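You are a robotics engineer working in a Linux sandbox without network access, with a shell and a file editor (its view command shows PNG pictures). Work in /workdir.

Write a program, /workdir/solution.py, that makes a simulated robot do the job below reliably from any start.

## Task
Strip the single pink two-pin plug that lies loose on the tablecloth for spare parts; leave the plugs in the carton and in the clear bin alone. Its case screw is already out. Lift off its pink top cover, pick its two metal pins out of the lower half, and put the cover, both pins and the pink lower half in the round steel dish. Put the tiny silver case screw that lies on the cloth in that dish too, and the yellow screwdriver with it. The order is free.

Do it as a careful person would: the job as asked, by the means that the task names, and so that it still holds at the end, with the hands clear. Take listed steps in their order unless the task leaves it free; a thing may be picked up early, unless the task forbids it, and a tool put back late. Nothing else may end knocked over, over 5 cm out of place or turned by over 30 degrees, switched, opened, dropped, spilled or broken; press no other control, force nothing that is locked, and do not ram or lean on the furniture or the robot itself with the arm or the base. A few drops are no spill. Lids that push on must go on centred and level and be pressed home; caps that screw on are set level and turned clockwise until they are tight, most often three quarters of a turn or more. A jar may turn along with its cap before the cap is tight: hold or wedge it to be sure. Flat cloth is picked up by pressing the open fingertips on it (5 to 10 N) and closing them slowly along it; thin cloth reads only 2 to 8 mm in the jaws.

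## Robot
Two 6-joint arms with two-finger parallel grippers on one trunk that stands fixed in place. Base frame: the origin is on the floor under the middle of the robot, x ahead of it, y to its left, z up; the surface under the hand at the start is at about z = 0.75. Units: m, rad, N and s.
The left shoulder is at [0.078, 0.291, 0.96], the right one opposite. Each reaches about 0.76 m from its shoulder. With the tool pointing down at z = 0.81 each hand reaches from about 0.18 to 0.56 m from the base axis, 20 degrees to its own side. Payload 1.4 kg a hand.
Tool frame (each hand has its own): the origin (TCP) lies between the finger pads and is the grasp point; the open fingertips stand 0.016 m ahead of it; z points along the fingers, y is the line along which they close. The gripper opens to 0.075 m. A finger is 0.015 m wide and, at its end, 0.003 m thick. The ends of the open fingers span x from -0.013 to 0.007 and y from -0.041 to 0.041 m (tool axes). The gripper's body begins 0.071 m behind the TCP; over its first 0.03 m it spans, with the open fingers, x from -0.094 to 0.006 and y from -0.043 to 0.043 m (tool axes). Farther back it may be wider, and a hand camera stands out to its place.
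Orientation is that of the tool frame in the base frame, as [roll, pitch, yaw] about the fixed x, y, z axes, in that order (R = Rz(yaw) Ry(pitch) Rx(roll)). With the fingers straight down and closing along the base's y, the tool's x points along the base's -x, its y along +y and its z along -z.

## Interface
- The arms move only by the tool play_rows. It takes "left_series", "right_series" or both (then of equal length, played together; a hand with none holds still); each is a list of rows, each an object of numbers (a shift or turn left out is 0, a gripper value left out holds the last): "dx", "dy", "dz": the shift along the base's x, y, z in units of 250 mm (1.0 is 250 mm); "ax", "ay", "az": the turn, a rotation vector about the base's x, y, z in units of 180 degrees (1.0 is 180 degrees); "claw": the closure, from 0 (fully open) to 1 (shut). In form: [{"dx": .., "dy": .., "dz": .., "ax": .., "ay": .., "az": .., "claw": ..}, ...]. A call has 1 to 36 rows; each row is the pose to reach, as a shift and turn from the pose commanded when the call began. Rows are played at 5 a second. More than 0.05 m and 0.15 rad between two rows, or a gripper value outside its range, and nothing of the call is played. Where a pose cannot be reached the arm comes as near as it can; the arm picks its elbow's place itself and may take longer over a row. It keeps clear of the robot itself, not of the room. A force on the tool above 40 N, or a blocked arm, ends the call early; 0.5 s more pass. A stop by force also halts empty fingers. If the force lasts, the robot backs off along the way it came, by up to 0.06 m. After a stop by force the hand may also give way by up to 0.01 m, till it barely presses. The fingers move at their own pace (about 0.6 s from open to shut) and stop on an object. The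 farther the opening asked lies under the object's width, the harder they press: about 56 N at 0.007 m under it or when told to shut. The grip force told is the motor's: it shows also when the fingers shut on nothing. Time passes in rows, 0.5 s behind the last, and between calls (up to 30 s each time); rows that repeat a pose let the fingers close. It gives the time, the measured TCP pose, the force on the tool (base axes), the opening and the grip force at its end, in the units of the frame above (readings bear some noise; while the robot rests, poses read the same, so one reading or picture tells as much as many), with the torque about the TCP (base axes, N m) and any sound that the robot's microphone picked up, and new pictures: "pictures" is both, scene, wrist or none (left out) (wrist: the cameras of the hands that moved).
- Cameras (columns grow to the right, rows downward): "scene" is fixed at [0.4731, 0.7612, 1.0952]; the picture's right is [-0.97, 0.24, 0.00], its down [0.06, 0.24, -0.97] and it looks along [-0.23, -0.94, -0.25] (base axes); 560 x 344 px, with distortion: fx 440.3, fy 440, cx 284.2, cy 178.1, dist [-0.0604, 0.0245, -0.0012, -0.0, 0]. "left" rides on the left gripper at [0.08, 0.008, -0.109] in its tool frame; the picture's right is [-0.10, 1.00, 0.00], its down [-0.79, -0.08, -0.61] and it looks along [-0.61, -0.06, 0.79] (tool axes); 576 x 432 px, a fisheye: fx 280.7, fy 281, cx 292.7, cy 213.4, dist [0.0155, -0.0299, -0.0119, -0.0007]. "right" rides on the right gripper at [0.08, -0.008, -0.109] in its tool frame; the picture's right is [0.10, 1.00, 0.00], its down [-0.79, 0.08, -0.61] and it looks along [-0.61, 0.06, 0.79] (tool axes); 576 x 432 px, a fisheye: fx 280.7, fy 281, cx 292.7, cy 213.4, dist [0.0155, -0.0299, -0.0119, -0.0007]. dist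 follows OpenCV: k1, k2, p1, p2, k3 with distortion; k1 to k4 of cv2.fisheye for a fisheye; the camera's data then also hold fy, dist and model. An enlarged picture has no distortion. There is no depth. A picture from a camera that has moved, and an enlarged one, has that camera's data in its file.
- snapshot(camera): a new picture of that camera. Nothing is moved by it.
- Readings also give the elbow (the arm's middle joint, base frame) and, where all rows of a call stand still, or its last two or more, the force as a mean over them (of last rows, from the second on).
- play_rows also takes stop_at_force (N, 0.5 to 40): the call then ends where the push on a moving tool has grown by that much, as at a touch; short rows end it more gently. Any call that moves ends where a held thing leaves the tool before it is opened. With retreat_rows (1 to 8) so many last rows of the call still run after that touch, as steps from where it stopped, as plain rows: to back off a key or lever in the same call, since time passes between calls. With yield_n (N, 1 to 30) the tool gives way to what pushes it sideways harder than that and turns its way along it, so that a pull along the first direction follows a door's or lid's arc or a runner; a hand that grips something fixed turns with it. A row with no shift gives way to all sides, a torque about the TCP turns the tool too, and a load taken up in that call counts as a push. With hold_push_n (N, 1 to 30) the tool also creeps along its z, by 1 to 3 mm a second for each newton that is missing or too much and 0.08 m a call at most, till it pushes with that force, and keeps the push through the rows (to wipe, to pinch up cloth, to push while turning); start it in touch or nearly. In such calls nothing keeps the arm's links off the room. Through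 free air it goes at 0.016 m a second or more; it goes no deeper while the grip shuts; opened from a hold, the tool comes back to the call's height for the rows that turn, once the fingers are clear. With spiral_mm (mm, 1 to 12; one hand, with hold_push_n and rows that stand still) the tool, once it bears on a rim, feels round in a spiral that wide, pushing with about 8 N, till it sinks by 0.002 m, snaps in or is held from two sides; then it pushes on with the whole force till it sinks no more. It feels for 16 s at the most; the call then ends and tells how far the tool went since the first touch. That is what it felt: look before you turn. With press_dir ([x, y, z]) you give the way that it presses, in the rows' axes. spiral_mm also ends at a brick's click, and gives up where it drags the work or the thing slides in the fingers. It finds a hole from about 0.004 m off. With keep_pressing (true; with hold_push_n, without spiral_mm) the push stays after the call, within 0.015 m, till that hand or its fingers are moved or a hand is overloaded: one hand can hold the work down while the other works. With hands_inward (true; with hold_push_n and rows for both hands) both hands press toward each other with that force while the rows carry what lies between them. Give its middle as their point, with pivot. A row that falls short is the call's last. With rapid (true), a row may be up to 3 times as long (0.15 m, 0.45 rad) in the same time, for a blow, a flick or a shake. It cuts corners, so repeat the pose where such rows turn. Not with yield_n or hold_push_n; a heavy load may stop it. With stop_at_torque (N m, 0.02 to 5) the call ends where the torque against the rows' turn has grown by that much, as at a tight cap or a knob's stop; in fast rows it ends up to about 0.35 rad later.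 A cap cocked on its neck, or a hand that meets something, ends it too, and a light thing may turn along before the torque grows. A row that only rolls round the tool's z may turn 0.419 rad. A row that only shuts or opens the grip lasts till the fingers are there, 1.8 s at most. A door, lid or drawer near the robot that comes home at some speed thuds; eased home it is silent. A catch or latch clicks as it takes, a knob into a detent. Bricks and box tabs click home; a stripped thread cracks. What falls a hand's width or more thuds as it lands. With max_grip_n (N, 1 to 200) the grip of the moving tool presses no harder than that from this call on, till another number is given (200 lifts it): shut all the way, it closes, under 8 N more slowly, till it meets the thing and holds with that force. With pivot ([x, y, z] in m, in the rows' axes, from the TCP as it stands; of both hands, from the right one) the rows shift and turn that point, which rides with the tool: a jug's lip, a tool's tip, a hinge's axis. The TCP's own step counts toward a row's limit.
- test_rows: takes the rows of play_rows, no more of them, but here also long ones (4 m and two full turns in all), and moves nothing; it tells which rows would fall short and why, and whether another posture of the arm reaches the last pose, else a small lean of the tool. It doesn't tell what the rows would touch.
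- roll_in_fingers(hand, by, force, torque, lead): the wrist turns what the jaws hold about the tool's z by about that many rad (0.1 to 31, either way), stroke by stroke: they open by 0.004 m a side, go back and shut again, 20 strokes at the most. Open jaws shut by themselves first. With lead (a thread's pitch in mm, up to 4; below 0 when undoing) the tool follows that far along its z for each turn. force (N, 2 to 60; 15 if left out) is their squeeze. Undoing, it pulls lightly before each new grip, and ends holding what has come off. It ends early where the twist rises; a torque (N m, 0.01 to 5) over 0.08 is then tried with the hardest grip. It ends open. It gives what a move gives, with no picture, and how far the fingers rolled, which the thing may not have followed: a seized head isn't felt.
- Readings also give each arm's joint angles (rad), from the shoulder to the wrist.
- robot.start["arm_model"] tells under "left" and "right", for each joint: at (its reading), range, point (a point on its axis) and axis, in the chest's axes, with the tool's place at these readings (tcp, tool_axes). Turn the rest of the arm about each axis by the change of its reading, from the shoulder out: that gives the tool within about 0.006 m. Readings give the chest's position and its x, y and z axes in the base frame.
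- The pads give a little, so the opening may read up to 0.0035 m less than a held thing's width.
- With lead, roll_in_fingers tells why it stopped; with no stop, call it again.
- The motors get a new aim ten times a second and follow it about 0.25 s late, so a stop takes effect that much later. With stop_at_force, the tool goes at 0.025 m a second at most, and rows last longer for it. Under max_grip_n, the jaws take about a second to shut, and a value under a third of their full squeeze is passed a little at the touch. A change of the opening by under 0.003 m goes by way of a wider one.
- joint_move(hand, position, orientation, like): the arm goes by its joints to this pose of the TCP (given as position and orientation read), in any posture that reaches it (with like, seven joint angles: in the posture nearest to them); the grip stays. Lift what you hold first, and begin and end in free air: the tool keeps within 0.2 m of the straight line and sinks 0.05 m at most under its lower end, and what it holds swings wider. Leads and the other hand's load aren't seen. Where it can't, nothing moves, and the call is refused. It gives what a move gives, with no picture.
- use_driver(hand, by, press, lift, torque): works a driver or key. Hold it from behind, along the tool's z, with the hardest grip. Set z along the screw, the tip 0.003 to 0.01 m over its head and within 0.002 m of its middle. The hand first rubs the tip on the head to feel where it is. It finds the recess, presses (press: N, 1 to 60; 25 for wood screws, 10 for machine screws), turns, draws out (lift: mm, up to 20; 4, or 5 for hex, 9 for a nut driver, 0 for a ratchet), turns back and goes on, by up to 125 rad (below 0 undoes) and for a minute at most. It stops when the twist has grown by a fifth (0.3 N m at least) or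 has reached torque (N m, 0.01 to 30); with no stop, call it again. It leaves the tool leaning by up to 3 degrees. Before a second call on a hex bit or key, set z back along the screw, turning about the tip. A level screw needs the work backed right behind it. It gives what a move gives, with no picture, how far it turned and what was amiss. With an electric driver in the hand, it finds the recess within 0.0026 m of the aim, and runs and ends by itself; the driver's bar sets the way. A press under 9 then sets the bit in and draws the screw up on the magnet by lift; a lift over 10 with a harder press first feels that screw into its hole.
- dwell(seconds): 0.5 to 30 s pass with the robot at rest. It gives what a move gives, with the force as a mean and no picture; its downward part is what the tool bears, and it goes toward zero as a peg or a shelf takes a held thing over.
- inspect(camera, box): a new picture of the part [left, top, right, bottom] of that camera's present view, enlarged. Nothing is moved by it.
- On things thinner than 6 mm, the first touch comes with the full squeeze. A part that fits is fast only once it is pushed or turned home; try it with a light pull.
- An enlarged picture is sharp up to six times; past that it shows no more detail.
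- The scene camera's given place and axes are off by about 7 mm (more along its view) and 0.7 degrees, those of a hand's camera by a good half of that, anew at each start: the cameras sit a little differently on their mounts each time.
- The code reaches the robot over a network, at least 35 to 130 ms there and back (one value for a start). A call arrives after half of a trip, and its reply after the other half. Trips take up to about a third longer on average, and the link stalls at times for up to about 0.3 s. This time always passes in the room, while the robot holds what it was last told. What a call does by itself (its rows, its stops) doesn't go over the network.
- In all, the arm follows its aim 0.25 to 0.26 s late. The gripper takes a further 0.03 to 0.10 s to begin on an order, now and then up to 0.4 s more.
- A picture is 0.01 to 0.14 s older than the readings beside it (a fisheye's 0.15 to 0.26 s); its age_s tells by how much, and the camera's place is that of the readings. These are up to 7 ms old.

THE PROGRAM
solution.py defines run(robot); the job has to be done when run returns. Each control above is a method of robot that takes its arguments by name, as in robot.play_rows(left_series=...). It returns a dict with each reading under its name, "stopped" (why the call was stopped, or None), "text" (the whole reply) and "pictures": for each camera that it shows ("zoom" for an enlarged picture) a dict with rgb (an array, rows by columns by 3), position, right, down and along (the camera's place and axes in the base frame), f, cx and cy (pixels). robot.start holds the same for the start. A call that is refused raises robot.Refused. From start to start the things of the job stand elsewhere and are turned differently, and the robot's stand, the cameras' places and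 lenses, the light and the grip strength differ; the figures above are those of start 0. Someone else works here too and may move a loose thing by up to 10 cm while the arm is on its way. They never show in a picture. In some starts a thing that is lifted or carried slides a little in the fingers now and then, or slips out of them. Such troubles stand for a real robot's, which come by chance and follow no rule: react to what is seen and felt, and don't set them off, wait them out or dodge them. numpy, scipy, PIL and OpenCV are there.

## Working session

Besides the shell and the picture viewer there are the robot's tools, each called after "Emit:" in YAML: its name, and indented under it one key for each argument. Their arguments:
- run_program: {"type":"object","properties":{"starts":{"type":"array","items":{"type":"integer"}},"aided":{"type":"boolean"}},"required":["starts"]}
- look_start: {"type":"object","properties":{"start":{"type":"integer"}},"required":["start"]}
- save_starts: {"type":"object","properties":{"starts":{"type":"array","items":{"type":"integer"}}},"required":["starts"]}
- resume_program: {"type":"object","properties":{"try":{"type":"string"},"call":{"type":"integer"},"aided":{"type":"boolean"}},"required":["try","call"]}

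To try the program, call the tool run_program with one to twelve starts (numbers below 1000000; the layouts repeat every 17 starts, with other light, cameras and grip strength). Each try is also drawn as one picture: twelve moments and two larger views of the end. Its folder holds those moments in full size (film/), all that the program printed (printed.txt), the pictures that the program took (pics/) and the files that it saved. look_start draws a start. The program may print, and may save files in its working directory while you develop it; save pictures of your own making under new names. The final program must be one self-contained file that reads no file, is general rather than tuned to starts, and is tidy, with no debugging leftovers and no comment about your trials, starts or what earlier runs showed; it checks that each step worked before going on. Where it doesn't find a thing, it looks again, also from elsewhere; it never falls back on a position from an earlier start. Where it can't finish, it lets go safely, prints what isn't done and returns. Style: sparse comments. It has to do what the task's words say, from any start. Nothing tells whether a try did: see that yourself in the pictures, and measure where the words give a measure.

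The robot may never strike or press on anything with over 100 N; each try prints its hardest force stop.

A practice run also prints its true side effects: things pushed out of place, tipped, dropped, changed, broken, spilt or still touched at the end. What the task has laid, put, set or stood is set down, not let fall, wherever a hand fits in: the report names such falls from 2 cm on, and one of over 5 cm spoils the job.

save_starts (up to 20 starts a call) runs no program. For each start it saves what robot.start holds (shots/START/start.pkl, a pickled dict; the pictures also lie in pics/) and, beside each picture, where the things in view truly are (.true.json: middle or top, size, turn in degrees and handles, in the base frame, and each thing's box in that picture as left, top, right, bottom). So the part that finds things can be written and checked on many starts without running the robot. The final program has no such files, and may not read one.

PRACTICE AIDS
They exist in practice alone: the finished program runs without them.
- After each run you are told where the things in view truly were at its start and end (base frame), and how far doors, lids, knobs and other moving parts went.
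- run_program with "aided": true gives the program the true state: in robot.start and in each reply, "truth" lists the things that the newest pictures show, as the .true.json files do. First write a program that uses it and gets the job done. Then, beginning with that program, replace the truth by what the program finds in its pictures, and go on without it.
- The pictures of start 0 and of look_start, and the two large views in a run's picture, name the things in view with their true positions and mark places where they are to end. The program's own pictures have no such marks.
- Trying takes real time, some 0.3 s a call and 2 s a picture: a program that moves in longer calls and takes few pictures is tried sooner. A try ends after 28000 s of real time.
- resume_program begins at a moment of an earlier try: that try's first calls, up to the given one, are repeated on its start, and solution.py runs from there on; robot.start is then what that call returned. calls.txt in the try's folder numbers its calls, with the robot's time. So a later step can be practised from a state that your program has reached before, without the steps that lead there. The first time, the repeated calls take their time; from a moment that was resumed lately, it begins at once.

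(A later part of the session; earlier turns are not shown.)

View /workdir/runs/044_start81620/film.png

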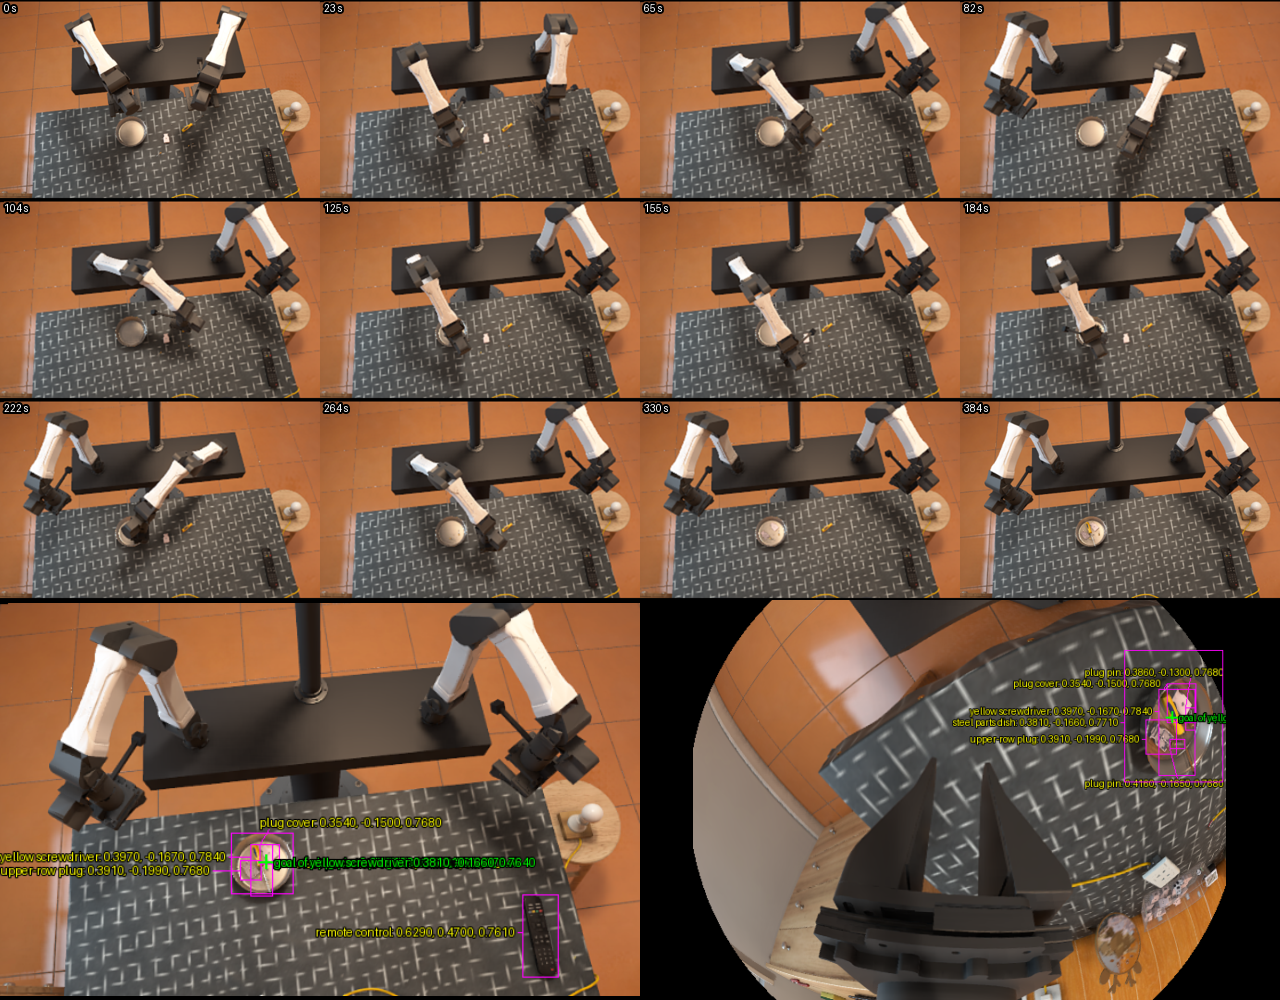

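```bash
cd /workdir; cmp solution.py runs/044_start81620/solution.py && echo "same as last run"; grep -nE "^(import|from) " solution.py; echo ---; grep -nE "debug|truth|open\(|imread|imwrite|pickle|np\.(load|save)|sleep" solution.py; echo --- comments; grep -nE "#" solution.py; echo --- prints; grep -n "print(" solution.py; echo ---; sed -n 1,25p solution.py; echo; for r in runs/040_* runs/041_* runs/044_*; do s=${r##*start}; echo -n "$s:$(ls -d runs/0[0-3]*start$s 2>/dev/null | wc -l):$((s%17)) "; done; echo; cat runs/04[014]_*/printed.txt | sort | uniq -c
```

```text
same as last run
6:import copy
8:import cv2
9:import numpy as np
10:from scipy.optimize import least_squares, minimize
11:from scipy.spatial.transform import Rotation
---
--- comments
204:# Error model: joint offsets, sag per N m, turn and shift of the shoulder and of the camera's mount.
210:# A finger's height above its end, front, back and thickness; and its outline as the hand's camera sees it.
327:        # Near a straight elbow, small joint torques read as large forces, which stop the arm.
591:        # A smaller map has smaller misses; that must not count as a better fit.
621:# Boxes (from x, to x, half width, bottom, top) about the place where a thing is gripped.
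622:# A shell is the cover or the lower half by itself.
908:# Poses of the left hand (x, y, z, yaw, pitch); the right hand's are mirrored.
1095:# The soft arms may hang two centimetres under their aim while they travel.
1099:# For each shape: the ways to hold it (place along it, turn, width, cost), the height of the pads' middle
1100:# and of the fingertips over its base, the most that the fingers may lean sideways, and the squeeze.
1238:# What goes in the dish, in order: the places for each kind, along and across the screwdriver's lane.
1246:# The kinds to put away, and the searches (reach, twist of the hand) for what is lacking. Later rounds
1247:# take what the cover held in, and find what lay hidden against other things.
1324:    # Moving about
1354:    # Finding things
1472:    # Handling things
1518:        # A blade is too thin to show in the width of the jaws; pictures tell whether it came along.
--- prints
1454:                    print(f'the {kind} was found in the dish')
1702:                print(fault)
1741:                print(fault)
1761:    print(job.report())
---
"""Strips the loose plug and puts its parts, its screw and the screwdriver in the steel dish.

The arms' readings are only roughly true, so every hand picture is located on a map of the
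tablecloth's pattern. Things and fingertips are measured in that map's frame.
"""
import copy

import cv2
import numpy as np
from scipy.optimize import least_squares, minimize
from scipy.spatial.transform import Rotation

TABLE = 0.75
UP = np.array([0.0, 0.0, 1.0])
norm = np.linalg.norm


class Trouble(Exception):
    """A step did not work."""


def turn(vector):
    return Rotation.from_rotvec(vector).as_matrix()



154929:0:8 456875:0:0 641205:0:16 646977:0:8 926261:0:16 938204:1:8 97700:0:1 121858:0:2 256194:0:4 489964:0:7 500128:0:5 666284:0:3 719585:0:9 94832:0:6 148238:0:15 165372:0:13 458943:0:11 483970:0:14 637189:0:12 81620:0:3 85928:0:10 
     21 Everything is in the dish.
      1 stopped in row 1 (left hand): the force on the tool passed its limit at 40 N (the readings are from after the stop); the commanded pose is now the measured one
```

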